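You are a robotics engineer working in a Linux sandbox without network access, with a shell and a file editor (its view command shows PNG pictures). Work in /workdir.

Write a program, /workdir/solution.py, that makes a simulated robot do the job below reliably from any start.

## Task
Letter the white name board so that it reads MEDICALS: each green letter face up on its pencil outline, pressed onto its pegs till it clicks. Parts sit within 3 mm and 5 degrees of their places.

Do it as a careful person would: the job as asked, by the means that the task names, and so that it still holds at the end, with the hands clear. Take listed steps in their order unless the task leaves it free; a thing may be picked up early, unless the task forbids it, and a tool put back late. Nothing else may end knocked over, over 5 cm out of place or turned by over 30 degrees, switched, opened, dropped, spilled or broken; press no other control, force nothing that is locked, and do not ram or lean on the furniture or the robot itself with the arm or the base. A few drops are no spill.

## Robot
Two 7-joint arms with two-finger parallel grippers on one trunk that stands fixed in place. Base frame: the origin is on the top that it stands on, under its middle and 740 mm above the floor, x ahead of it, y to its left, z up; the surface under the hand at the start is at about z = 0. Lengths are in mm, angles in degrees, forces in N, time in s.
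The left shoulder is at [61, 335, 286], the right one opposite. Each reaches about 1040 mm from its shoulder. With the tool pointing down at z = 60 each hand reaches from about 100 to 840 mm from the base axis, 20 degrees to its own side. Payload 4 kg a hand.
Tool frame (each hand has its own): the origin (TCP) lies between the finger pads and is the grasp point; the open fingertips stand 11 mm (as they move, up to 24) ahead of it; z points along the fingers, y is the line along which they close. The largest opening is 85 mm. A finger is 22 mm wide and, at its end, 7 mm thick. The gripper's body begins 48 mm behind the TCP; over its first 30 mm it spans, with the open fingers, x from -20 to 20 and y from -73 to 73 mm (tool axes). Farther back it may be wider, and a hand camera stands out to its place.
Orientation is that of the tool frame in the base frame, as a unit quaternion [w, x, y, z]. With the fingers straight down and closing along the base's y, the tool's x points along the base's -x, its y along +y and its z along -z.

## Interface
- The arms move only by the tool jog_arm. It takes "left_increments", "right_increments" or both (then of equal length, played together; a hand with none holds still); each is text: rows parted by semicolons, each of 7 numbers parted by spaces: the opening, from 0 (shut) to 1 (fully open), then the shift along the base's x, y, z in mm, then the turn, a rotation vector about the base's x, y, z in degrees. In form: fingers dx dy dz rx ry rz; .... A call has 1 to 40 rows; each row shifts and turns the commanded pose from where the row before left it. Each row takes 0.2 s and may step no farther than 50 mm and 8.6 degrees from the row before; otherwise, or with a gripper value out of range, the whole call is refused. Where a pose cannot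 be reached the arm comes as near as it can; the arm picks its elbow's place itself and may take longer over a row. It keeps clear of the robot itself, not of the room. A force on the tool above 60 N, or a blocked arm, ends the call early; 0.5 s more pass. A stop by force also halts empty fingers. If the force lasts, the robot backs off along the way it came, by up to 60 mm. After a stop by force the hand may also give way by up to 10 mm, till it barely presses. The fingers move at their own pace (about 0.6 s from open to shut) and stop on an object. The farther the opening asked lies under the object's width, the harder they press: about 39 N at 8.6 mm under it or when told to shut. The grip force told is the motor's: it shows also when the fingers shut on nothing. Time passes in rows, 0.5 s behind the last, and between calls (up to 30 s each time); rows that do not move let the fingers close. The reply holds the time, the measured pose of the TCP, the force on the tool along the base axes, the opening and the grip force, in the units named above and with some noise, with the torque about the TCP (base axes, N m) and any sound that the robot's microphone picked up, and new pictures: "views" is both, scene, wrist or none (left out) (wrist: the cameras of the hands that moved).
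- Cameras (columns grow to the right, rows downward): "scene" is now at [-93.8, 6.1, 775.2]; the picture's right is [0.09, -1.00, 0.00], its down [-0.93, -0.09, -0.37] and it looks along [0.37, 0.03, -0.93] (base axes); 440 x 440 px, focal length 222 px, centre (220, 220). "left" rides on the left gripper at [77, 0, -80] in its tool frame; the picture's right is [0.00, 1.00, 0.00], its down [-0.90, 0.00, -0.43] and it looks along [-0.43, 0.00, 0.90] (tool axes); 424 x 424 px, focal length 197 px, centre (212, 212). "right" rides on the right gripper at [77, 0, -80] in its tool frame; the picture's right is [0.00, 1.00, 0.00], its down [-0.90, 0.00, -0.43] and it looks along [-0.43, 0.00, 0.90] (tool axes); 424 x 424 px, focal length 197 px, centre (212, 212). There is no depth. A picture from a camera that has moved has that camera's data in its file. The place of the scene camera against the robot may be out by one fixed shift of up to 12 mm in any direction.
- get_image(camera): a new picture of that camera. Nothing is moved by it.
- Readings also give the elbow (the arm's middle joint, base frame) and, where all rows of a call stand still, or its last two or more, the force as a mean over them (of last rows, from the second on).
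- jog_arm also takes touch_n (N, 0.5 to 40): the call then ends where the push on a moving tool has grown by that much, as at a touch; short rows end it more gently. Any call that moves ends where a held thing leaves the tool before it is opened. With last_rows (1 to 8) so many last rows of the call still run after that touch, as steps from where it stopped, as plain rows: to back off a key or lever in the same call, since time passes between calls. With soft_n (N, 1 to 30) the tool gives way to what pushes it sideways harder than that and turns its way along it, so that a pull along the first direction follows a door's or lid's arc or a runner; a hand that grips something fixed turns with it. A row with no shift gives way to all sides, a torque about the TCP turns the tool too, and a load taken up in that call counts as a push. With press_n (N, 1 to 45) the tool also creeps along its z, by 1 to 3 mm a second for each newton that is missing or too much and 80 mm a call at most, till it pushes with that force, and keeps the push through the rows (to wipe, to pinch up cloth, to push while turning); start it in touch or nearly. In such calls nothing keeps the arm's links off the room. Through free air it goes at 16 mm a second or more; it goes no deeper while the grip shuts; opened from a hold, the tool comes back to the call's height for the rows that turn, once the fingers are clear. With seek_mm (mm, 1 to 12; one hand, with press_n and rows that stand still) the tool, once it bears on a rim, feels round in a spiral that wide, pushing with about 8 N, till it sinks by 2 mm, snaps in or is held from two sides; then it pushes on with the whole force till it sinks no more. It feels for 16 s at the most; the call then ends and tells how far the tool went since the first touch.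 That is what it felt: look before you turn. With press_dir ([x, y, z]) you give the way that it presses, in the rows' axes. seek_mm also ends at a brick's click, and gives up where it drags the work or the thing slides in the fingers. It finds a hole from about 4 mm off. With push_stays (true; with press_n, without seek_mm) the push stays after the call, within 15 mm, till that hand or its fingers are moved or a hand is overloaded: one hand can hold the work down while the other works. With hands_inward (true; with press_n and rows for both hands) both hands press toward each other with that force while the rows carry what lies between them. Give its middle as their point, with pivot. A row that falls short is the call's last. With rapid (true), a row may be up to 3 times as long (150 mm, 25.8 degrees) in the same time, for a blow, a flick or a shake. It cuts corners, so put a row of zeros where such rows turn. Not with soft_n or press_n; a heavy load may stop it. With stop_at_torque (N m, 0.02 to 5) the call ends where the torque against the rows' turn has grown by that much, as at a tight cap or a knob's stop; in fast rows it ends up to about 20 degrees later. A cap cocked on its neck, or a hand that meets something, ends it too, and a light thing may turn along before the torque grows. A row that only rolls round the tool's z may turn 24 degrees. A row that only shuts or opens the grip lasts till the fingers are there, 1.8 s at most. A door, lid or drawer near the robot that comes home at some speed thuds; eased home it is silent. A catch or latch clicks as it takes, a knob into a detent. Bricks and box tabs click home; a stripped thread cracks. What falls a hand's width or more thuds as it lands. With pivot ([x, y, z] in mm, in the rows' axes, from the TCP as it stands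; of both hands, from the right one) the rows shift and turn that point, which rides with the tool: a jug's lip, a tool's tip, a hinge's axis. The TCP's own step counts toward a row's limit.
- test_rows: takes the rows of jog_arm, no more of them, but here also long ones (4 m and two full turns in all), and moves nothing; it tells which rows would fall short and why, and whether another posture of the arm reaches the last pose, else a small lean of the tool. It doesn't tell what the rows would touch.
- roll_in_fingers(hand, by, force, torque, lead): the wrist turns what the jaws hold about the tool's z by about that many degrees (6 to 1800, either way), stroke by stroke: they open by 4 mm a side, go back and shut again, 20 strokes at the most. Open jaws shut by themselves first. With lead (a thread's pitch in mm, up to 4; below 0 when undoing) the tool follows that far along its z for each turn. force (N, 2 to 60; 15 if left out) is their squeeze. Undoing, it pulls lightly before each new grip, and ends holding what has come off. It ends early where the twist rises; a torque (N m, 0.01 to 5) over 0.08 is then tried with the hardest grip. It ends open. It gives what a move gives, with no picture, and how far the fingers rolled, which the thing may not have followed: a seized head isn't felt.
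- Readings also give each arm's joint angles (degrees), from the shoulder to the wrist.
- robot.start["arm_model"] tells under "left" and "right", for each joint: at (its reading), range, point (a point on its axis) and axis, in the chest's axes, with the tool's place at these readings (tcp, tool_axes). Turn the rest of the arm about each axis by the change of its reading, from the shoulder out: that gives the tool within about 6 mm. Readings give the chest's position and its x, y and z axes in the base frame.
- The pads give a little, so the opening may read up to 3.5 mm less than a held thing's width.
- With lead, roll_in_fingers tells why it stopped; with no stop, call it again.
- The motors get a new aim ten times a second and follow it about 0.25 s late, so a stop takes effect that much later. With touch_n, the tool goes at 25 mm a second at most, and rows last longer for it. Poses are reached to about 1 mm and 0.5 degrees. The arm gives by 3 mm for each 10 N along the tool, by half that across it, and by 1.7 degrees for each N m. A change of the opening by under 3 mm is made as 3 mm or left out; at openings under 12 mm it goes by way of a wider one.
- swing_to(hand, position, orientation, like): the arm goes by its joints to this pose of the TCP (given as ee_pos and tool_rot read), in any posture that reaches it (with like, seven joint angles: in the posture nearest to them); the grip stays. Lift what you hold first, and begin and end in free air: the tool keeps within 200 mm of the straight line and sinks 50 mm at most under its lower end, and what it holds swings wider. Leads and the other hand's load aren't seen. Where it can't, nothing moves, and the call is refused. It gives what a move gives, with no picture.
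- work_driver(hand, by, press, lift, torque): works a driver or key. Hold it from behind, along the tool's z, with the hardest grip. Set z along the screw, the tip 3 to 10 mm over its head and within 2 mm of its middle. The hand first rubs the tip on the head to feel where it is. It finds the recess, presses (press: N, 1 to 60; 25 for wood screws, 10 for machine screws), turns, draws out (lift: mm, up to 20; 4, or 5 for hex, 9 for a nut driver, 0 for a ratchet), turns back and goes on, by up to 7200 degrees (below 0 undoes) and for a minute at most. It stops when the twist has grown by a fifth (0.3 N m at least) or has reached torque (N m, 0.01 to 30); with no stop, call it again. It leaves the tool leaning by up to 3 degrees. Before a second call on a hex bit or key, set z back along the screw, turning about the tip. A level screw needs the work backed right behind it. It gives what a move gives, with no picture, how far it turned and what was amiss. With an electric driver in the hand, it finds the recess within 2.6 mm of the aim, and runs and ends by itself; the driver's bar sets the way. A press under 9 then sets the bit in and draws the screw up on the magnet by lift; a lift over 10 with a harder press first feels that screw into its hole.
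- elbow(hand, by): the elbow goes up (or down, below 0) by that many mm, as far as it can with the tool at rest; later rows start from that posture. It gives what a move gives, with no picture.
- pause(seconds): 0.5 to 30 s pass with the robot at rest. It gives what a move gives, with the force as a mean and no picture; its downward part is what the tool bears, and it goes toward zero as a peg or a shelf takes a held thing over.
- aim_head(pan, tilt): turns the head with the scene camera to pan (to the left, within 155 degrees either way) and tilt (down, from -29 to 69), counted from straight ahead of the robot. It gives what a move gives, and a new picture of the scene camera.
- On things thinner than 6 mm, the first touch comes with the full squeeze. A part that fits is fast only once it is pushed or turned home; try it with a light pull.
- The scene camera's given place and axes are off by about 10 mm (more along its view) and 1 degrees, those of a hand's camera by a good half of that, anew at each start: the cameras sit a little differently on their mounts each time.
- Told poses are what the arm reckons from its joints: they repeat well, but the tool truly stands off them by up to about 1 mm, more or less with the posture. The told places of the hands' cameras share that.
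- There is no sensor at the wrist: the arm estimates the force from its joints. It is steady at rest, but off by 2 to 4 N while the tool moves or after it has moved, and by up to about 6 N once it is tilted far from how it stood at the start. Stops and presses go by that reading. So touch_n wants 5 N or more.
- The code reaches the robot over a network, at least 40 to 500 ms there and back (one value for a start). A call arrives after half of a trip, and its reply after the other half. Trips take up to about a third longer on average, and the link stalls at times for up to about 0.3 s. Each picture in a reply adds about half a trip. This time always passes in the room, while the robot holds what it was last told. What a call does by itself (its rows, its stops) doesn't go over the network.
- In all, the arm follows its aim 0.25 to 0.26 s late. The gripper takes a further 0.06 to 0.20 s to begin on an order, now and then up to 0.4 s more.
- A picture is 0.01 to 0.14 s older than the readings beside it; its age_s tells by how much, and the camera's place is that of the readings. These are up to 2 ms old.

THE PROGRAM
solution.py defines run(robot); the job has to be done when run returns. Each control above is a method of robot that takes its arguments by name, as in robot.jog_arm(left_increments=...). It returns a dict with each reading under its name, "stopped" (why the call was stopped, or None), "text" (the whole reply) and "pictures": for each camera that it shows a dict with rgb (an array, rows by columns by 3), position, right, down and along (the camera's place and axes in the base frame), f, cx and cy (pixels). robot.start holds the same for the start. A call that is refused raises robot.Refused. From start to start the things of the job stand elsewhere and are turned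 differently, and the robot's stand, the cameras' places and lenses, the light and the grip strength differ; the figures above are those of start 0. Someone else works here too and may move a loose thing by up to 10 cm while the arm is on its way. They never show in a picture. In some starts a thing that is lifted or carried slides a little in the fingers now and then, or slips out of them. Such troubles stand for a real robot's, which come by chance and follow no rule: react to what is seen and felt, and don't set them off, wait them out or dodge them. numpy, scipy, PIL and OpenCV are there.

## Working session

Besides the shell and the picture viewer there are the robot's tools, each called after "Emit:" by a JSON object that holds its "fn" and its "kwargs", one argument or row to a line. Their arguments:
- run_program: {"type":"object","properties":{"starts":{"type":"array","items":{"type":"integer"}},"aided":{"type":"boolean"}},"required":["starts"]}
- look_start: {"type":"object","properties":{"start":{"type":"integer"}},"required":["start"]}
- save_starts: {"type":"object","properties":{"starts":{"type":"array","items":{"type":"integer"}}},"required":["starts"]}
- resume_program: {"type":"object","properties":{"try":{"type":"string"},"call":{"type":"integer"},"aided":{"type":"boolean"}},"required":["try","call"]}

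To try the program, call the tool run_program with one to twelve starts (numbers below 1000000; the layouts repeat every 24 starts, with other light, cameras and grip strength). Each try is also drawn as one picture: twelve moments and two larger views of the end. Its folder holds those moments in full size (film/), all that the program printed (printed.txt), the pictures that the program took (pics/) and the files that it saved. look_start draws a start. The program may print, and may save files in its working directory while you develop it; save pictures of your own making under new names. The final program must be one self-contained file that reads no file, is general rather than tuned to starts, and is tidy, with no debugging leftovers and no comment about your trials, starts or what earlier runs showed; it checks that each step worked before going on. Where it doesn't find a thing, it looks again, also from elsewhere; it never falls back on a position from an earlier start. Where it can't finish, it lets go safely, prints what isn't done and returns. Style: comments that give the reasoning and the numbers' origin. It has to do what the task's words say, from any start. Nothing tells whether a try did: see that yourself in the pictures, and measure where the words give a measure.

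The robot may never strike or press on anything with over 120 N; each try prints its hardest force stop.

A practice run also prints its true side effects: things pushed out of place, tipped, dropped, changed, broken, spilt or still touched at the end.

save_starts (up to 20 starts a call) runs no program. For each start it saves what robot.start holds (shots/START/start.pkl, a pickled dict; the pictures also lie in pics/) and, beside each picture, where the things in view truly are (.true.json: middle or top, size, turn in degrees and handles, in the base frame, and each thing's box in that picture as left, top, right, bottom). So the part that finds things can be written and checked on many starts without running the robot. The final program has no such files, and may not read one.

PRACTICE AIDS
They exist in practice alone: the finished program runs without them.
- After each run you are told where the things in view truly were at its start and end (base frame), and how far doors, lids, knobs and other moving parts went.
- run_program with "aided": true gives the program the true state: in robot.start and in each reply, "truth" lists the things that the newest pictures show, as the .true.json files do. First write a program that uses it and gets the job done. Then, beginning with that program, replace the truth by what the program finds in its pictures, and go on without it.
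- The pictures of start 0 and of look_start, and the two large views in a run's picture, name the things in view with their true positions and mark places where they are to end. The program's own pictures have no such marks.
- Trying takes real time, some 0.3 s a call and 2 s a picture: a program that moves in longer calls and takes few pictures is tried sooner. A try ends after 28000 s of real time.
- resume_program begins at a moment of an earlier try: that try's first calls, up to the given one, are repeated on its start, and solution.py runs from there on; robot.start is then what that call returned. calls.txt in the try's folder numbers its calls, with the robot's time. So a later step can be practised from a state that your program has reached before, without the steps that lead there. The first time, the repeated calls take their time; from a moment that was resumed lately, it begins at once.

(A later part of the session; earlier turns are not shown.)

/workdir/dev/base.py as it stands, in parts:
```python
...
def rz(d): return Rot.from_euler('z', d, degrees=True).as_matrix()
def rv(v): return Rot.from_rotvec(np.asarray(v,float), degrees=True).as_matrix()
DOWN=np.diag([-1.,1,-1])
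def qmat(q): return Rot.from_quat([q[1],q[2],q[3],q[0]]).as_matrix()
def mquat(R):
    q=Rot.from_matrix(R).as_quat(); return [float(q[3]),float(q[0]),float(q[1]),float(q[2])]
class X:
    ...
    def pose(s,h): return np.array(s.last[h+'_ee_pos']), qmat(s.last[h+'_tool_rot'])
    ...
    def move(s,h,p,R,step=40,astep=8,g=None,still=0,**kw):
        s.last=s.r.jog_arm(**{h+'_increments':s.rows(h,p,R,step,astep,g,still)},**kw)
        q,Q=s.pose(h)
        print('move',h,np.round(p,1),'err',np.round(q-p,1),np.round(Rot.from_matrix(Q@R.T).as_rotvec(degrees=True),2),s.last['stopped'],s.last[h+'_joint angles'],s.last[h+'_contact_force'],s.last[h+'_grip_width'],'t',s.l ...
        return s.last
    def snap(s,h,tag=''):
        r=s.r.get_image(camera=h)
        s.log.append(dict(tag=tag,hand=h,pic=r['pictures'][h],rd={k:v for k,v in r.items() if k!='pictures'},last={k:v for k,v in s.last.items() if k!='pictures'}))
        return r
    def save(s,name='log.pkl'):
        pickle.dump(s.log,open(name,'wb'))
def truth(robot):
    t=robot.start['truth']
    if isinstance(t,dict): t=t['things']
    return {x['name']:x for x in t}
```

View /workdir/dev/v.png

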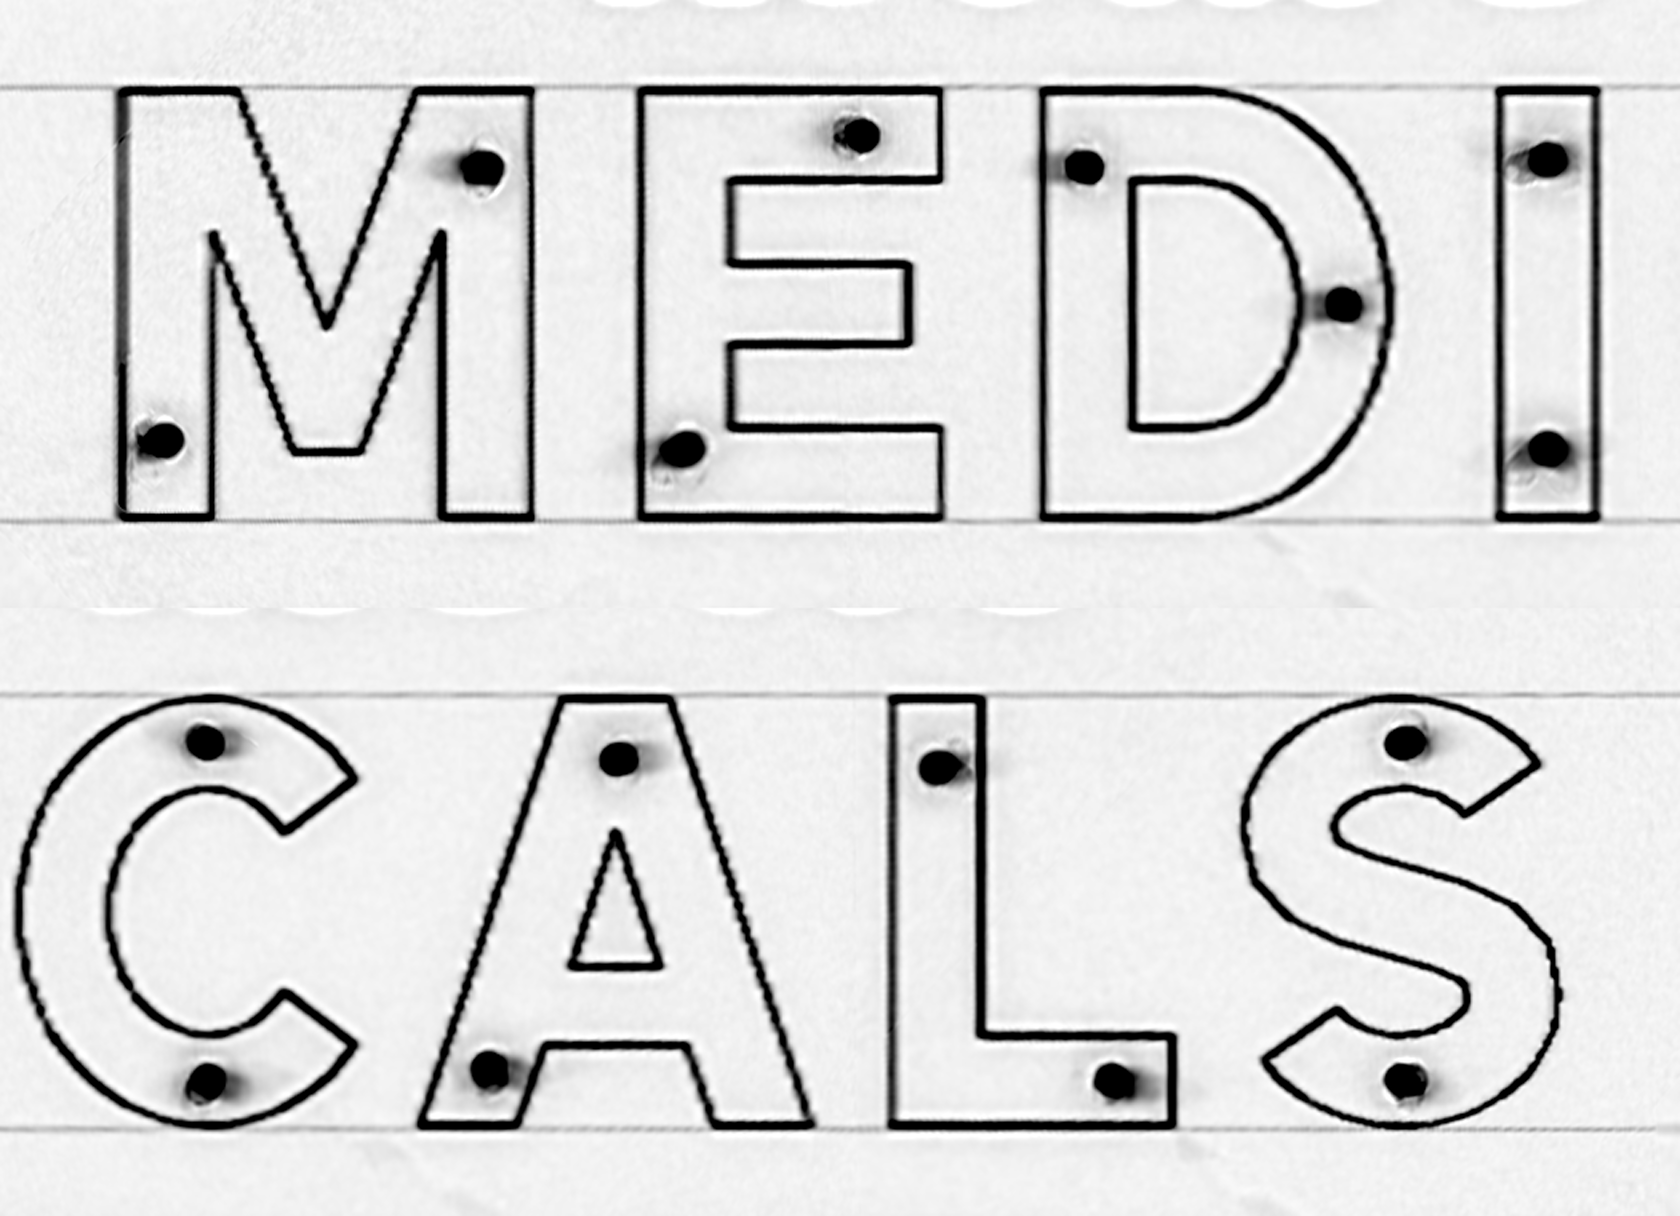

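```bash
cd /workdir/dev; cat > poly.py <<'E'
import numpy as np, cv2, pickle
from scipy.ndimage import map_coordinates, gaussian_filter
from scipy.optimize import least_squares
avg=gaussian_filter(np.clip(np.load('avg.npy'),0,.4),1)
def t(*a): return np.array([(-210+x/8,18-y/8) for x,y in zip(a[::2],a[1::2])])
def b(*a): return np.array([(x/8,18-(y-608)/8) for x,y in zip(a[::2],a[1::2])])
def arc(cx,cy,a,bb,t0,t1,n):
    th=np.radians(np.linspace(t0,t1,n)); return np.stack([cx+a*np.cos(th),cy+bb*np.sin(th)],1)
P={'M':[t(122,518,212,518,212,232,294,452,361,452,442,232,442,518,532,518,532,90,416,90,327,328,238,90,122,90)],
'E':[t(641,518,941,518,941,428,730,428,730,345,909,345,909,264,730,264,730,180,941,180,941,90,641,90)],
'D':[np.vstack([t(1043,90,1043,518),arc(-61,-20,24.7,26.7,-90,90,13)]),np.vstack([t(1133,428,1133,180),arc(-61,-20,13.5,15.5,90,-90,9)])],
'I':[t(1499,518,1597,518,1597,90,1499,90)],
'C':[np.vstack([arc(26.2,-20,23.9,26.7,39,321,19),arc(26.2,-20,12.7,15.4,319,41,13)])],
'A':[b(420,1126,517,1126,544,1045,688,1045,715,1126,812,1126,670,698,561,698),b(571,967,615,830,661,967)],
'L':[b(892,1126,1173,1126,1173,1036,981,1036,981,698,892,698)],
'S':[b(1540,764,1505,730,1455,706,1400,697,1345,706,1292,735,1257,775,1244,825,1254,880,1295,920,1340,943,1400,960,1445,974,1465,988,1466,1008,1440,1028,1400,1036,1365,1028,1337,1010,1264,1060,1300,1096,1350,1119,1405,1126,1460,1117,1510,1090,1545,1050,1560,997,1549,942,1512,905,1465,883,1400,864,1355,850,1335,835,1337,813,1365,795,1403,787,1440,796,1465,815)]}
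CX=dict(zip('MEDICALS',(-169,-111,-58,-16.5,23.5,77,129,175)))
def samples(V):
    out=[]
    for i in range(len(V)):
        a,c=V[i],V[(i+1)%len(V)]; L=np.linalg.norm(c-a)
        m=1.2 if L>9 else .3
        for s in np.linspace(m/L,1-m/L,max(3,int(L*2))): out.append((i,s))
    return np.array([o[0] for o in out]),np.array([o[1] for o in out])
def at(V,i,s):
    a,c=V[i],V[(i+1)%len(V)]; d=c-a; d=d/np.linalg.norm(d,axis=1)[:,None]
    return a+(c-a)*s[:,None],np.stack([d[:,1],-d[:,0]],1)
for k,ls in P.items():
    for j,V in enumerate(ls):
        V0=V.copy(); i,s=samples(V)
        for it in range(3):
            Q,N=at(V,i,s); tt=np.arange(-1,1.01,.05); S=Q[:,None]+N[:,None]*tt[None,:,None]
            v=map_coordinates(avg,[(70-S[...,1])/.2-.5,(S[...,0]+220)/.2-.5],order=1)
            v=np.clip(v-.5*v.max(1,keepdims=True),0,None); O=Q+N*((v*tt).sum(1)/v.sum(1))[:,None]
            def r(x):
                Q,N=at(x.reshape(-1,2),i,s); return np.concatenate([((Q-O)*N).sum(1),.15*(x-V0.ravel())])
            o=least_squares(r,V.ravel(),loss='soft_l1',f_scale=.1); V=o.x.reshape(-1,2)
        ls[j]=V-np.array([CX[k],-20])
        print(k,np.round(np.std(o.fun),3),' '.join('%.2f,%.2f'%tuple(v) for v in ls[j]))
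pickle.dump((P,CX),open('poly.pkl','wb'))
for k,pg in dict(M=t(162,440,483,167),E=t(682,450,861,135),D=t(1084,166,1343,304),I=t(1548,160,1548,449),C=b(205,742,207,1082),A=b(489,1070,617,759),L=b(937,768,1114,1082),S=b(1404,743,1404,1082)).items(): print(k,np.round(pg-[CX[k],-20],1).tolist())
E
python3 poly.py
```

```text
M 0.079 -25.72,-26.70 -14.58,-26.71 -14.36,8.80 -4.28,-18.52 4.02,-18.50 14.19,8.93 14.26,-26.69 25.37,-26.73 25.34,26.67 11.05,26.67 -0.12,-3.15 -11.32,26.69 -25.76,26.62
E 0.013 -18.89,-26.70 18.62,-26.74 18.59,-15.51 -7.65,-15.51 -7.71,-5.05 14.53,-5.04 14.53,4.98 -7.67,5.00 -7.71,15.49 18.55,15.48 18.52,26.69 -18.90,26.70
D 0.05 -21.65,26.66 -21.63,-26.72 -1.22,-26.75 3.61,-25.91 9.11,-23.69 14.27,-19.50 18.32,-13.84 20.68,-7.64 21.86,0.10 20.66,7.58 18.37,13.59 14.56,19.16 9.13,23.65 3.46,25.92 -1.56,26.68
D 0.055 -10.44,-15.46 -10.49,15.43 -2.60,15.52 2.37,14.51 6.59,11.28 9.33,6.58 10.72,-0.01 9.35,-6.59 6.58,-11.34 2.33,-14.59 -2.43,-15.51
I 0.019 -6.00,-26.73 5.95,-26.73 5.97,26.70 -6.05,26.73
C 0.072 20.86,16.64 17.05,21.27 10.93,25.07 4.49,26.81 -2.24,26.29 -8.47,23.77 -13.43,19.79 -17.54,14.66 -20.21,7.64 -21.36,-0.08 -20.18,-7.78 -17.46,-14.79 -13.25,-19.97 -8.38,-23.84 -1.95,-26.40 4.70,-26.78 10.98,-25.03 16.99,-21.30 20.83,-16.62 12.20,-10.06 8.07,-13.92 3.15,-15.60 -2.04,-14.47 -6.26,-11.17 -8.92,-6.35 -10.20,-0.12 -8.95,6.27 -6.23,11.19 -1.93,14.51 3.21,15.57 8.06,13.91 12.23,10.04
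A 0.042 -24.48,-26.69 -12.44,-26.70 -8.92,-16.66 8.83,-16.66 12.29,-26.72 24.39,-26.70 6.72,26.70 -6.81,26.68
A 0.084 -5.64,-6.88 -0.06,10.21 5.55,-6.85
L 0.014 -17.51,-26.71 17.51,-26.72 17.53,-15.51 -6.41,-15.49 -6.38,26.68 -17.42,26.69
S 0.082 17.34,18.59 13.13,22.89 6.91,25.79 -0.21,26.94 -7.63,25.63 -13.90,22.16 -18.05,17.17 -19.73,10.97 -18.17,3.89 -13.79,-0.81 -7.67,-3.72 0.07,-5.90 5.44,-7.54 8.18,-9.06 8.34,-12.01 4.98,-14.64 -0.28,-15.58 -4.50,-14.63 -8.08,-12.26 -17.20,-18.64 -12.68,-23.04 -6.24,-25.97 0.76,-26.96 7.93,-25.67 14.31,-22.07 18.44,-16.97 19.93,-10.89 18.65,-3.92 14.27,0.78 8.02,3.67 -0.12,5.97 -5.76,7.72 -8.23,9.36 -7.89,12.27 -4.30,14.75 0.65,15.56 4.85,14.58 8.32,12.26
M [[-20.8, -17.0], [19.4, 17.1]]
E [[-13.8, -18.2], [8.6, 21.1]]
D [[-16.5, 17.2], [15.9, 0.0]]
I [[0.0, 18.0], [0.0, -18.1]]
C [[2.1, 21.2], [2.4, -21.2]]
A [[-15.9, -19.8], [0.1, 19.1]]
L [[-11.9, 18.0], [10.2, -21.2]]
S [[0.5, 21.1], [0.5, -21.2]]
```

```bash
cd /workdir/dev; python3 - <<'E'
import pickle,cv2,numpy as np
ims=[]
for s in range(24):
    d=pickle.load(open(f'shots/{s}/start.pkl','rb'))
    for h in ('right','left'):
        im=d['pictures'][h]['rgb'][:250,:,::-1].copy()
        im=cv2.resize(im,None,fx=.7,fy=.7,interpolation=cv2.INTER_AREA)
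        cv2.putText(im,f'{s}{h[0]}',(3,15),0,.5,(0,0,255),2); ims.append(im)
cv2.imwrite('v.png',np.vstack([np.hstack(ims[i:i+6]) for i in range(0,48,6)]))
E
```

```text
(no output)
```

View /workdir/dev/v.png

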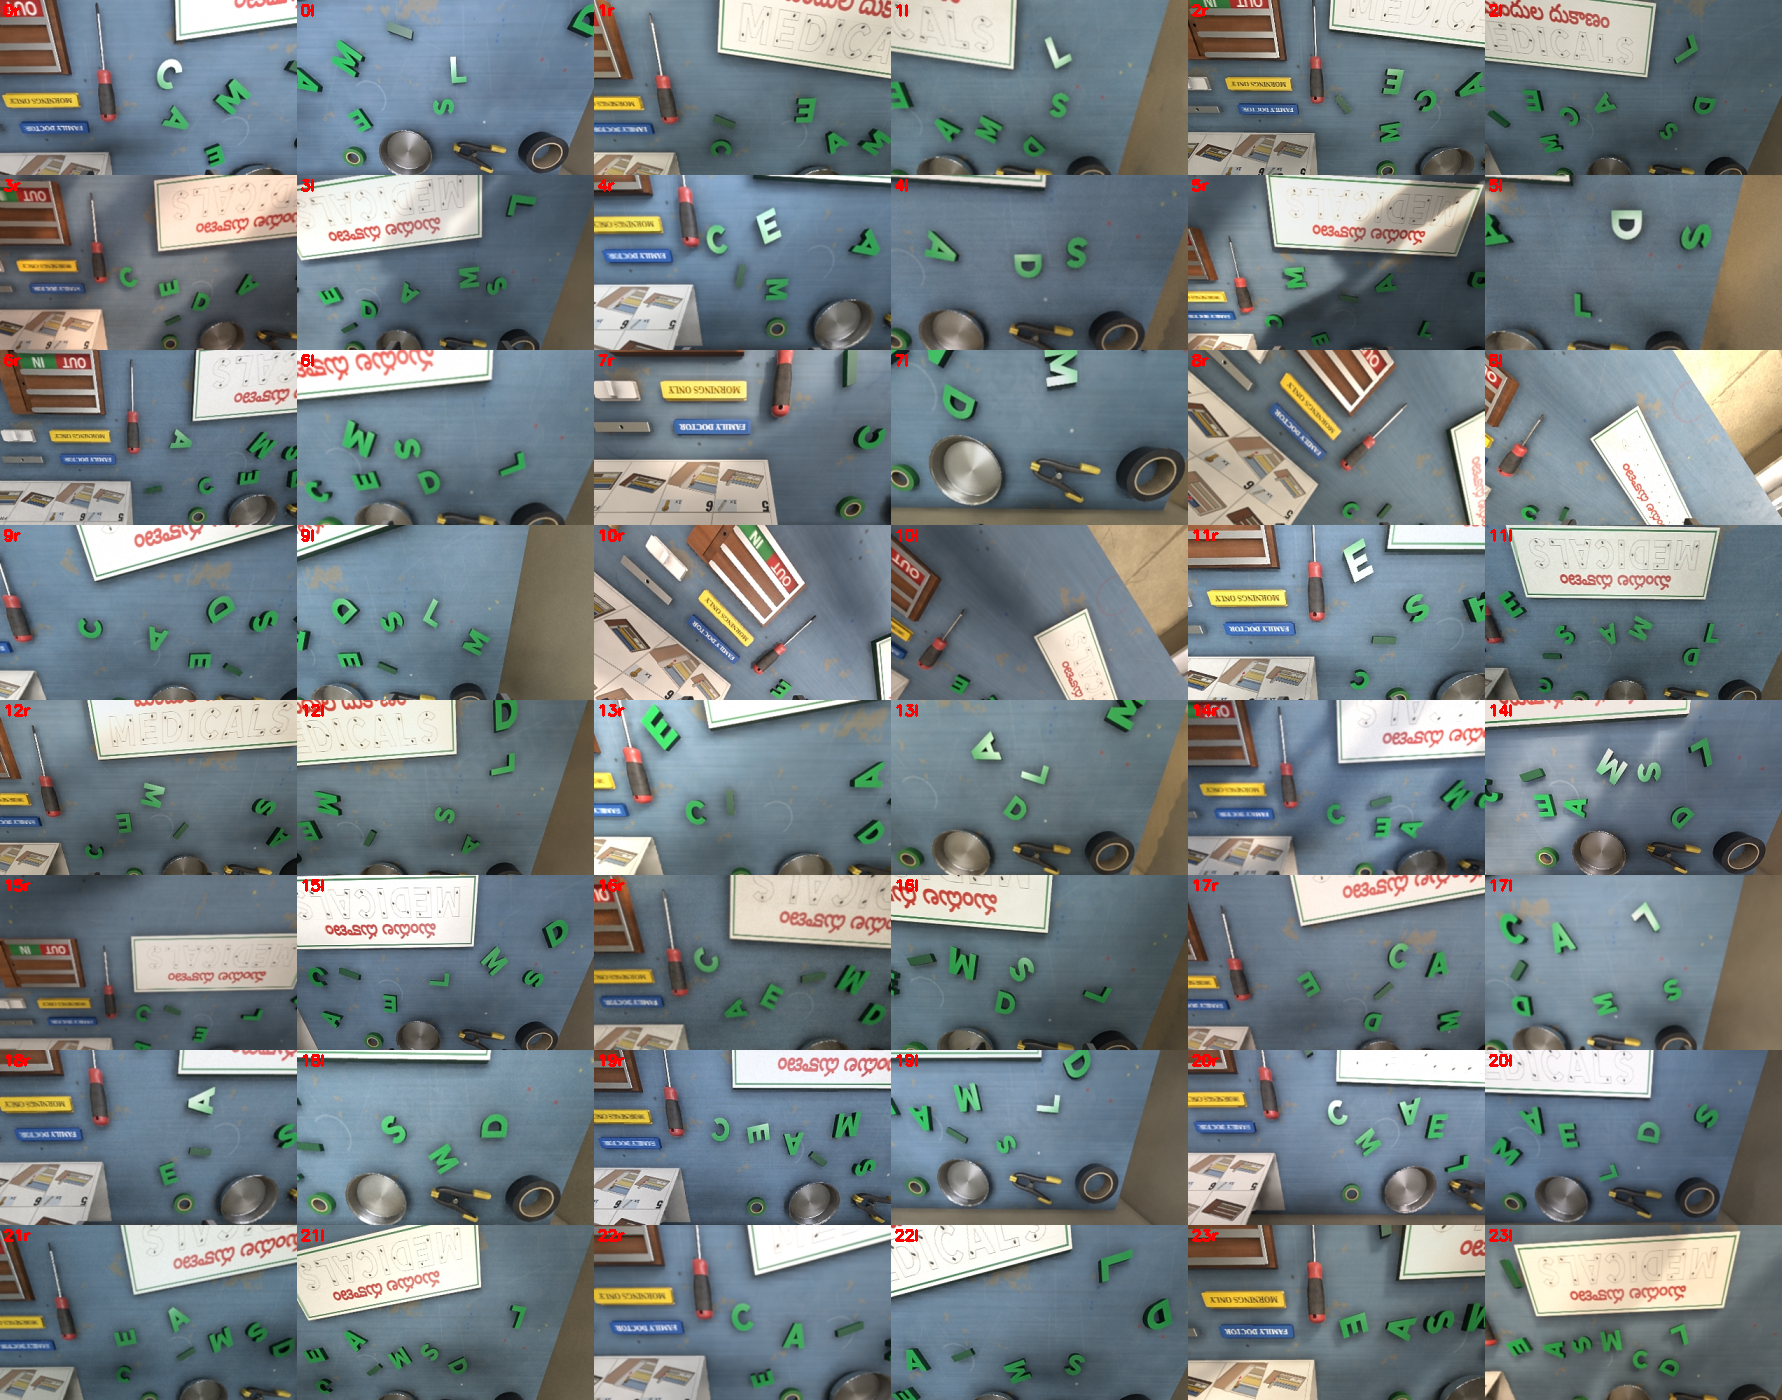

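```bash
cd /workdir/dev; cat > kin.py <<'E'
def ry(d): return Rot.from_euler('y', d, degrees=True).as_matrix()
UPPER,FORE,HAND=420.8,314.4,309.5
MIR=np.diag([1.,-1,1])
def ik(h,p,R,swivel=0):
    p=np.array(p,float)
    if h=='right': p=MIR@p; R=MIR@R@MIR
    S=np.array([60,330,286.]); W=p-HAND*R[:,2]; d=W-S; L=np.linalg.norm(d)
    if L>UPPER+FORE-1: return None
    u=d/L; up=np.array([0,0,1.])-u[2]*u; up/=np.linalg.norm(up); up=rv(u*swivel)@up
    a=(UPPER**2-FORE**2+L*L)/(2*L)
    if abs(a)>UPPER: return None
    e=u*a+up*np.sqrt(UPPER**2-a*a); f=d-e
    q1=-np.degrees(np.arctan2(e[1],e[0])); q2=np.degrees(np.arccos(e[2]/UPPER))
    if abs((q1+np.degrees(np.arctan2(d[1],d[0]))+180)%360-180)>120: q1=(q1+360)%360-180; q2=-q2
    A=rz(-q1)@ry(q2); g=A.T@f
    q3=np.degrees(np.arctan2(g[1],g[0])); q4=np.degrees(np.arccos(g[2]/FORE))
    A=A@rz(q3)@ry(q4); g=A.T@R[:,2]
    q5=np.degrees(np.arctan2(g[1],g[0])); q6=np.degrees(np.arccos(np.clip(g[2],-1,1)))
    if abs(q5)>100: q5=(q5+360)%360-180; q6=-q6
    A=A@rz(q5)@ry(q6); g=A.T@R[:,0]
    q7=np.degrees(np.arctan2(-g[1],-g[0]))
    return np.array([q1,q2,q3,q4,q5,q6,q7])
E
cat > t.py <<'E'
exec(open('base.py').read()); exec(open('kin.py').read())
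np.set_printoptions(precision=1,suppress=True)
for s in range(0,24):
    d=pickle.load(open(f'shots/{s}/start.pkl','rb'))
    for h in ('left','right'):
        q=np.array(d[h+'_joint angles'])
        c=[(np.abs(ik(h,d[h+'_ee_pos'],qmat(d[h+'_tool_rot']),sw)-q)[:6].max(),sw) for sw in range(-90,91,1)]
        e,sw=min(c)
        print(s,h,sw,q,ik(h,d[h+'_ee_pos'],qmat(d[h+'_tool_rot']),sw)-q,d[h+'_elbow'])
E
python3 t.py
```

```text
0 left -20 [ 10.6  34.9 -31.9  63.5  17.6  86.  141.1] [-0.  -1.   0.4  0.9 -0.6 -0.1  0.2] [295.1, 293.0, 633.0]
0 right -56 [-49.   44.  -91.  100.2  44.4  83.3 131.1] [-2.3 -1.6 -2.2  1.5 -1.8  0.2 -0.1] [240.2, -554.8, 593.0]
1 left 34 [  43.6   28.2   68.5   96.3  -27.2   74.4 -149.8] [-1.6  2.  -1.1 -1.5 -1.6  0.2  0.3] [213.9, 196.1, 654.0]
1 right -16 [  0.3  22.7 -37.8  92.   14.6  70.3 139.1] [-0.6 -1.1 -0.6  1.  -0.5 -0.   0. ] [218.8, -335.9, 675.1]
2 left -18 [-11.   19.4 -49.7  84.2  14.8  83.1 141.1] [-0.7 -1.8  0.2  1.4 -1.3 -0.2  0.6] [190.9, 362.9, 683.9]
2 right -44 [-34.9  35.8 -77.8  86.2  35.   85.9 137.2] [-2.1 -1.8 -1.6  1.6 -1.4 -0.1  0. ] [252.0, -475.9, 631.0]
3 left -11 [  4.6  18.4 -30.6  84.3   9.4  79.9 144.5] [ 0.4 -1.1  0.9  0.9 -0.8 -0.1  0.3] [190.0, 325.8, 686.1]
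3 right -40 [-38.1  31.3 -77.2  82.8  30.5  89.5 142.8] [-2.4 -1.9 -1.6  1.6 -1.6 -0.1  0.3] [222.0, -469.9, 648.7]
4 left -17 [-13.1  25.4 -37.8  89.9  16.1  70.2 152.4] [ 0.  -1.3  0.5  1.  -1.  -0.1  0.4] [230.0, 376.9, 668.0]
4 right -35 [-26.   32.4 -65.1  83.7  29.3  82.5 140.6] [-1.4 -1.8 -0.8  1.4 -1.3 -0.2  0.3] [253.9, -434.8, 644.1]
5 left 32 [  32.4   29.2   62.7   95.7  -27.2   71.9 -144. ] [-1.4  1.7 -1.1 -1.4 -1.2  0.1  0.2] [242.0, 225.0, 650.0]
5 right -2 [ 40.5  17.5  -4.3  81.4   1.2  81.  135.1] [-0.4 -0.2 -0.9  0.1  0.3 -0.  -0.5] [158.9, -251.9, 687.0]
6 left -16 [-11.5  25.2 -34.7  91.8  15.2  67.7 153.5] [-0.4 -1.  -0.4  1.  -0.4 -0.   0. ] [231.0, 372.1, 667.9]
6 right -38 [-35.3  30.3 -73.9  80.9  29.   89.9 143.7] [-2.1 -1.8 -1.4  1.5 -1.5 -0.1  0.2] [223.0, -457.8, 651.9]
7 left -20 [ 12.8  42.5 -27.4  58.9  18.3  82.3 143.7] [-0.2 -0.8 -0.3  0.8 -0.2  0.  -0.1] [336.0, 272.8, 598.0]
7 right 22 [   0.7   29.4   39.5   81.7  -18.8   75.6 -140.2] [-0.3  1.2 -0.  -1.  -0.7 -0.   0.2] [269.9, -334.0, 650.1]
8 left 15 [  17.7   13.3   47.9   92.9  -10.    78.3 -148.5] [-0.4  1.8  0.3 -1.2 -1.4  0.1  0.7] [159.0, 305.9, 694.0]
8 right 1 [ 46.5  37.2   0.8  56.7  -0.5  86.1 134.2] [ 0.4 -0.   0.6  0.  -0.4 -0.   0.1] [239.1, -149.0, 621.0]
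9 left -38 [-127.2  -47.1  -76.5   95.4  -45.8   96.1 -129.6] [ 76.2  76.1  -4.4   1.6  75.  -16.7 275.1] [240.8, 74.9, 567.9]
9 right -14 [ 10.   23.5 -30.3  84.2  12.   75.6 138.8] [-0.6 -0.8 -0.8  0.8 -0.2  0.1 -0.3] [224.2, -307.9, 673.1]
10 left 4 [   7.8    5.6   27.5  102.5   -2.6   72.6 -159.6] [-0.4  0.8 -0.6 -0.7 -0.3 -0.  -0.1] [104.1, 330.0, 704.0]
10 right 0 [ 51.7  27.7  -0.1  74.6   0.   77.6 128.4] [ 0.2 -0.1  0.1  0.2  0.  -0.1 -0.1] [184.9, -179.9, 657.9]
11 left -14 [ -3.5  17.8 -39.6  82.8  11.3  83.4 143.9] [-0.2 -1.3  0.2  1.1 -0.8 -0.1  0.3] [184.4, 345.1, 688.0]
11 right -28 [-16.8  31.7 -51.1  87.4  25.3  72.9 142.4] [-1.2 -1.2 -1.5  1.3 -0.4  0.1 -0.4] [265.8, -400.0, 646.2]
12 left -7 [  0.2  13.1 -26.6  92.3   6.   76.  152.3] [ 0.6 -0.9  0.8  0.8 -0.6 -0.   0.3] [153.2, 336.1, 696.0]
12 right -17 [ -1.6  20.6 -41.1  83.1  13.6  81.3 140.3] [-1.2 -1.  -1.3  1.  -0.3  0.  -0.3] [204.0, -340.9, 681.1]
13 left -28 [-22.9  29.1 -55.8  86.2  24.3  77.5 145.1] [-1.1 -1.5 -0.7  1.3 -1.1 -0.1  0.2] [240.9, 414.9, 656.0]
13 right -17 [  0.7  23.7 -38.3  91.9  15.4  69.8 137.9] [-0.8 -1.  -1.1  1.1 -0.2  0.  -0.4] [225.9, -335.0, 672.8]
14 left -16 [ 14.5  34.7 -25.5  62.7  14.2  85.5 142.9] [ 0.1 -0.9  0.4  0.8 -0.5 -0.2  0. ] [291.2, 275.9, 632.9]
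14 right -46 [-42.7  36.1 -84.2  89.   35.9  87.4 138. ] [-2.4 -2.3 -1.2  1.6 -2.2 -0.5  0.6] [230.9, -503.0, 630.2]
15 left 1 [ 34.1  21.7   1.9  71.4  -0.7  86.9 147.7] [ 0.3 -0.   0.2  0.1 -0.  -0.1 -0.1] [191.9, 247.1, 677.0]
15 right 13 [112.  -32.2  66.5 102.1  29.2  91.7 131.8] [  -7.9   40.6   40.2   -1.4  -37.4   -9.9 -307.9] [151.3, -530.0, 645.0]
16 left -39 [-43.   35.  -71.1  94.4  34.2  75.6 146. ] [-2.  -1.6 -1.9  1.6 -1.3 -0.  -0.1] [225.9, 498.1, 633.9]
16 right -13 [ 10.7  24.  -29.1  86.3  11.9  72.8 138.8] [ 0.2 -0.9  0.4  0.8 -0.6 -0.   0.3] [226.9, -305.2, 671.1]
17 left -29 [-28.9  28.2 -59.6  89.1  24.8  77.  146.6] [-1.6 -1.5 -1.6  1.4 -0.9  0.1 -0.1] [226.0, 430.9, 659.1]
17 right -17 [ -7.1  20.  -44.4  89.4  14.3  76.4 141.1] [-1.1 -1.2 -1.   1.2 -0.6 -0.  -0. ] [197.9, -355.0, 683.1]
18 left -28 [-14.4  31.6 -51.2  82.5  24.7  77.6 142. ] [-1.  -1.4 -0.8  1.3 -0.8 -0.   0. ] [267.0, 391.1, 647.1]
18 right -28 [-26.3  27.2 -58.   84.8  23.2  80.7 147.5] [-1.6 -1.5 -1.3  1.4 -0.9 -0.1 -0.1] [225.1, -421.0, 662.1]
19 left -26 [-27.9  24.  -57.4  79.9  20.1  86.8 151.7] [-1.9 -1.4 -1.6  1.4 -0.8  0.  -0. ] [203.1, 414.9, 672.0]
19 right -15 [-15.   16.2 -48.   89.6  12.1  79.6 146. ] [-1.1 -1.4 -0.8  1.1 -0.9 -0.1  0.2] [166.9, -366.0, 690.9]
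20 left -15 [  0.   20.3 -38.3  84.5  12.6  79.6 141.1] [-0.2 -1.2  0.1  1.  -0.7 -0.1  0.1] [202.1, 337.1, 682.1]
20 right -36 [-40.4  28.9 -75.4  83.4  27.9  88.8 146.2] [-2.1 -2.3 -0.9  1.6 -2.1 -0.3  0.8] [204.1, -466.1, 657.0]
21 left -47 [-46.5  32.5 -97.8  94.8  32.2  90.  127.3] [-3.7 -1.9 -3.2  1.6 -2.1 -0.   0.2] [201.8, 499.1, 644.1]
21 right -9 [ 18.   21.9 -19.8  79.3   7.3  80.  142.3] [-0.2 -0.5 -0.4  0.5 -0.1  0.  -0.1] [209.1, -287.0, 677.0]
22 left -12 [ 11.4  24.  -26.7  90.   11.3  68.6 139.9] [-0.1 -0.8 -0.   0.7 -0.3 -0.1  0. ] [225.9, 303.1, 671.0]
22 right -38 [-38.7  36.1 -66.7  88.7  33.6  77.7 148.8] [-1.5 -1.8 -0.9  1.4 -1.4 -0.2  0.2] [244.1, -489.1, 629.0]
23 left -12 [ -0.4  17.8 -34.9  86.4  10.3  78.9 144.8] [ 0.4 -1.2  0.9  1.  -0.9 -0.1  0.4] [185.0, 337.1, 687.2]
23 right -27 [-17.2  31.2 -50.3  88.5  24.8  71.9 143.3] [-1.1 -1.3 -1.2  1.3 -0.5  0.1 -0.4] [262.1, -399.8, 648.0]
```

```bash
cd /workdir; cat > dev/e3.py <<'E'
CX=dict(zip('medicals',(-169,-111,-58,-16.5,23.5,77,129,175)))
GX=dict(m=18,e=-2,d=-8,i=0,c=2.5,a=-9,l=-9,s=0)
PARK={'left':np.array([420,335,470.]),'right':np.array([420,-335,470.])}
def swing(x,h,p,R):
    q=ik(h,p,R)
    x.last=x.r.swing_to(hand=h,position=[float(v) for v in p],orientation=mquat(R),like=[float(v) for v in q])
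    print('swing',h,np.round(q),x.last[h+'_joint angles'],x.last['stopped'],x.last['t'])
def extra(x):
    return [l for l in x.last['text'].split('\n') if not l.startswith(('left','right_','chest','head','t:','right joints'))]
def run(robot):
    x=X(robot)
    T=truth(robot)
    b=T['name board']; c=np.array(b['centre']); B=rz(b['yaw'])
    for h in PARK: swing(x,h,PARK[h],rz(180)@DOWN)
    robot.get_image(camera='scene')
    h='right'
    for n in 'ecam':
        t=T['letter '+n]
        best=None
        for fl in (0,180):
            R0=rz(t['yaw']+fl)@DOWN; R1=rz(b['yaw']+fl)@DOWN
            p0=np.array(t['centre'])+rz(t['yaw'])@[GX[n],0,0]; p0[2]=23
            p1=c+B@[CX[n]+GX[n],-20,0]; p1[2]=41
            q0,q1=ik(h,p0,R0),ik(h,p1,R1)
            cost=max(abs(q0[6]),abs(q1[6]))
            if best is None or cost<best[0]: best=(cost,p0,R0,p1,R1,q0,q1)
        _,p0,R0,p1,R1,q0,q1=best
        up=np.array([0,0,1.])
        swing(x,h,p0+120*up,R0)
        x.move(h,p0+60*up,R0,g=.8,still=2); x.snap(h,n+' hover')
        x.move(h,p0,R0,step=15,still=1); x.snap(h,n+' open')
        x.move(h,p0,R0,g=0,still=3); x.snap(h,n+' shut'); print(x.last[h+'_finger_force'])
        x.move(h,p0+60*up,R0,step=20,still=1); x.snap(h,n+' lifted')
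        a0=t['yaw']; d=(b['yaw']-a0+180)%360-180
        d=min((d,d+360,d-360),key=lambda d:abs(q0[6]+d-q1[6]))
        for k in (1,2,3):
            x.move(h,p0+60*up+(p1-18*up-p0)*k/3,rz(d*k/3)@R0)
        print('elbow',x.last[h+'_elbow'],np.round(q1))
        x.move(h,p1+13*up,R1,step=15,still=2); x.snap(h,n+' over')
        x.move(h,p1-2*up,R1,step=1,touch_n=6); print(extra(x)); x.snap(h,n+' touch')
        for k in range(14):
            x.last=robot.jog_arm(right_increments='0 0 0 -1 0 0 0;0 0 0 0 0 0 0;0 0 0 0 0 0 0')
            print('  ',x.last[h+'_ee_pos'],x.last[h+'_mean force'],x.last[h+'_moment'],x.last[h+'_grip_width'],extra(x))
            if x.last[h+'_contact_force'][2]>35: break
        x.snap(h,n+' pressed')
        p,R=x.pose(h)
        x.move(h,p,R,g=.8,still=2)
        x.move(h,p+60*up,R,still=2); x.snap(h,n+' left')
        print([t for t in x.log[-1]['rd']['truth'] if t['name']=='letter '+n],c+B@[CX[n],-20,0])
        x.move(h,p+110*up,R)
    x.save()
E
cat dev/base.py dev/kin.py dev/e3.py > solution.py
```

```text
(no output)
```

Emit:
{"fn": "run_program", "kwargs": {
  "starts": [0],
  "aided": true
}}

```text
start 0: the program ran to its end; ended at 188 s after 140 calls; force stops 0; side effects: none; picture: runs/006_start0/film.png
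truly, at the start (base frame, mm): name board middle [206.0, -38.0, 13.0], turned -83.0 degrees; letter m middle [402.0, -133.0, 8.0], turned 145.0 degrees; letter e middle [546.0, -142.0, 8.0], turned -65.0 degrees; letter d middle [331.0, 397.0, 8.0], turned 163.0 degrees; letter i middle [349.0, -5.0, 7.0], turned 163.0 degrees; letter c middle [357.0, -275.0, 8.0], turned 60.0 degrees; letter a middle [453.0, -248.0, 8.0], turned -30.0 degrees; letter l middle [424.0, 125.0, 8.0], turned 94.0 degrees; letter s middle [509.0, 89.0, 8.0], turned -1.0 degrees; cross screwdriver middle [348.0, -405.0, 15.0], turned -180.0 degrees; steel parts dish middle [640.0, -20.0, 21.0], turned 90.0 degrees; spring clamp middle [670.0, 181.0, 12.0], turned -110.0 degrees; name slat middle [468.0, -540.0, 6.0], turned -90.0 degrees; hours slat middle [406.0, -550.0, 6.0], turned -90.0 degrees; insulating tape middle [660.0, -190.0, 10.0], turned 90.0 degrees; door sign board middle [293.0, -590.0, 12.0], turned -90.0 degrees
truly, at the end (base frame, mm): name board middle [195.0, -41.0, 13.0], turned -81.0 degrees; letter m middle [166.0, 129.0, 30.0], turned -83.0 degrees; letter e middle [500.0, -116.0, 8.0], turned -69.0 degrees; letter d middle [331.0, 397.0, 8.0], turned 163.0 degrees; letter i middle [349.0, -5.0, 7.0], turned 163.0 degrees; letter c middle [189.0, -62.0, 26.0], turned -83.0 degrees; letter a middle [195.0, -116.0, 31.0], turned -84.0 degrees; letter l middle [424.0, 125.0, 8.0], turned 94.0 degrees; letter s middle [509.0, 89.0, 8.0], turned -1.0 degrees
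7.7 109.4  83. ] err [-0.6 -0.7 -0.4] [-0.01  0.16 -0.19] None [54.1, 40.7, -33.8, 102.3, 30.0, 46.3, -5.9] [-2.1, 0.2, -0.3] 54.0 t 162.9
elbow [225.0, -113.9, 607.1] [ 76.  40.  -0. 105.   0.  35.  21.]
move right [167.7 109.4  54. ] err [ 0.4 -0.5  0.6] [-0.01  0.16  0.29] None [55.4, 43.4, -31.7, 103.4, 32.3, 42.4, -7.2] [-3.8, 0.7, 0.4] 54.0 t 164.3
move right [167.7 109.4  39. ] err [ 0.7 -0.5  9.4] [-0.01  0.16  0.29] stopped in row 11 (right hand): the force on the tool changed by as much as was asked; the commanded pose now lies on the row's line, as far along as the tool got [55.7, 44.0, -31.2, 103.6, 32.7, 41.6, -7.5] [-4.4, -0.8, 1.0] 54.0 t 167.0
["stopped in row 11 (right hand): the force on the tool changed by as much as was asked; the commanded pose now lies on the row's line, as far along as the tool got"]
   [168.4, 108.9, 48.4] [-4.37, -1.33, 3.07] [0.09, -0.42, 0.14] 54.0 []
   [168.4, 108.9, 48.4] [-4.48, -1.95, 5.24] [0.05, -0.41, 0.15] 54.0 []
   [168.4, 108.9, 48.4] [-4.58, -2.53, 7.4] [0.05, -0.41, 0.15] 54.0 []
   [168.4, 109.0, 48.4] [-4.73, -3.16, 9.57] [0.02, -0.39, 0.15] 54.0 []
   [168.4, 109.0, 48.4] [-4.83, -3.7, 11.69] [-0.02, -0.4, 0.14] 54.0 []
   [168.4, 109.1, 48.4] [-4.95, -4.33, 13.84] [-0.04, -0.37, 0.14] 54.0 []
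   [168.4, 109.1, 48.4] [-5.03, -4.93, 15.95] [-0.07, -0.38, 0.15] 54.0 []
   [168.4, 109.2, 48.4] [-5.14, -5.49, 18.12] [-0.1, -0.37, 0.15] 54.0 []
   [168.4, 109.3, 48.4] [-5.25, -6.11, 20.23] [-0.12, -0.38, 0.15] 54.0 []
   [168.4, 109.3, 48.4] [-5.36, -6.74, 22.31] [-0.14, -0.38, 0.15] 54.0 []
   [168.5, 109.4, 48.4] [-5.47, -7.37, 24.48] [-0.17, -0.37, 0.15] 54.0 []
   [168.5, 109.7, 48.4] [-5.56, -7.96, 26.55] [-0.19, -0.37, 0.14] 54.0 []
   [168.5, 109.8, 48.3] [-5.61, -8.54, 28.64] [-0.21, -0.35, 0.15] 54.0 []
   [168.5, 110.0, 48.1] [-5.71, -8.92, 30.19] [-0.23, -0.33, 0.12] 54.0 []
move right [168.5 110.   48.1] err [0.1 0.  0. ] [0. 0. 0.] None [56.1, 44.2, -30.9, 103.3, 32.7, 41.9, -7.6] [-3.7, -1.6, 0.2] 67.9 t 185.4
move right [168.5 110.  108.1] err [  0.   -1.1 -13.4] [ 0.49  0.03 -0.48] None [53.7, 39.4, -34.2, 101.9, 28.9, 47.5, -4.9] [-4.2, -1.3, 1.8] 67.9 t 186.8
[{'name': 'letter m', 'centre': [166.0, 129.0, 30.0], 'size': [52.0, 54.0, 16.0], 'yaw': -83.0, 'tilt': 8, 'foot_top_z': [18.0, 42.0]}] [165.55315793 127.30291276  13.        ]
move right [168.5 110.  158.1] err [-0.9  0.6 -0.5] [ 0.09 -0.08  0.  ] None [51.7, 34.3, -37.7, 97.0, 24.3, 57.3, -0.7] [-3.4, -0.1, -0.7] 67.9 t 187.8
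```

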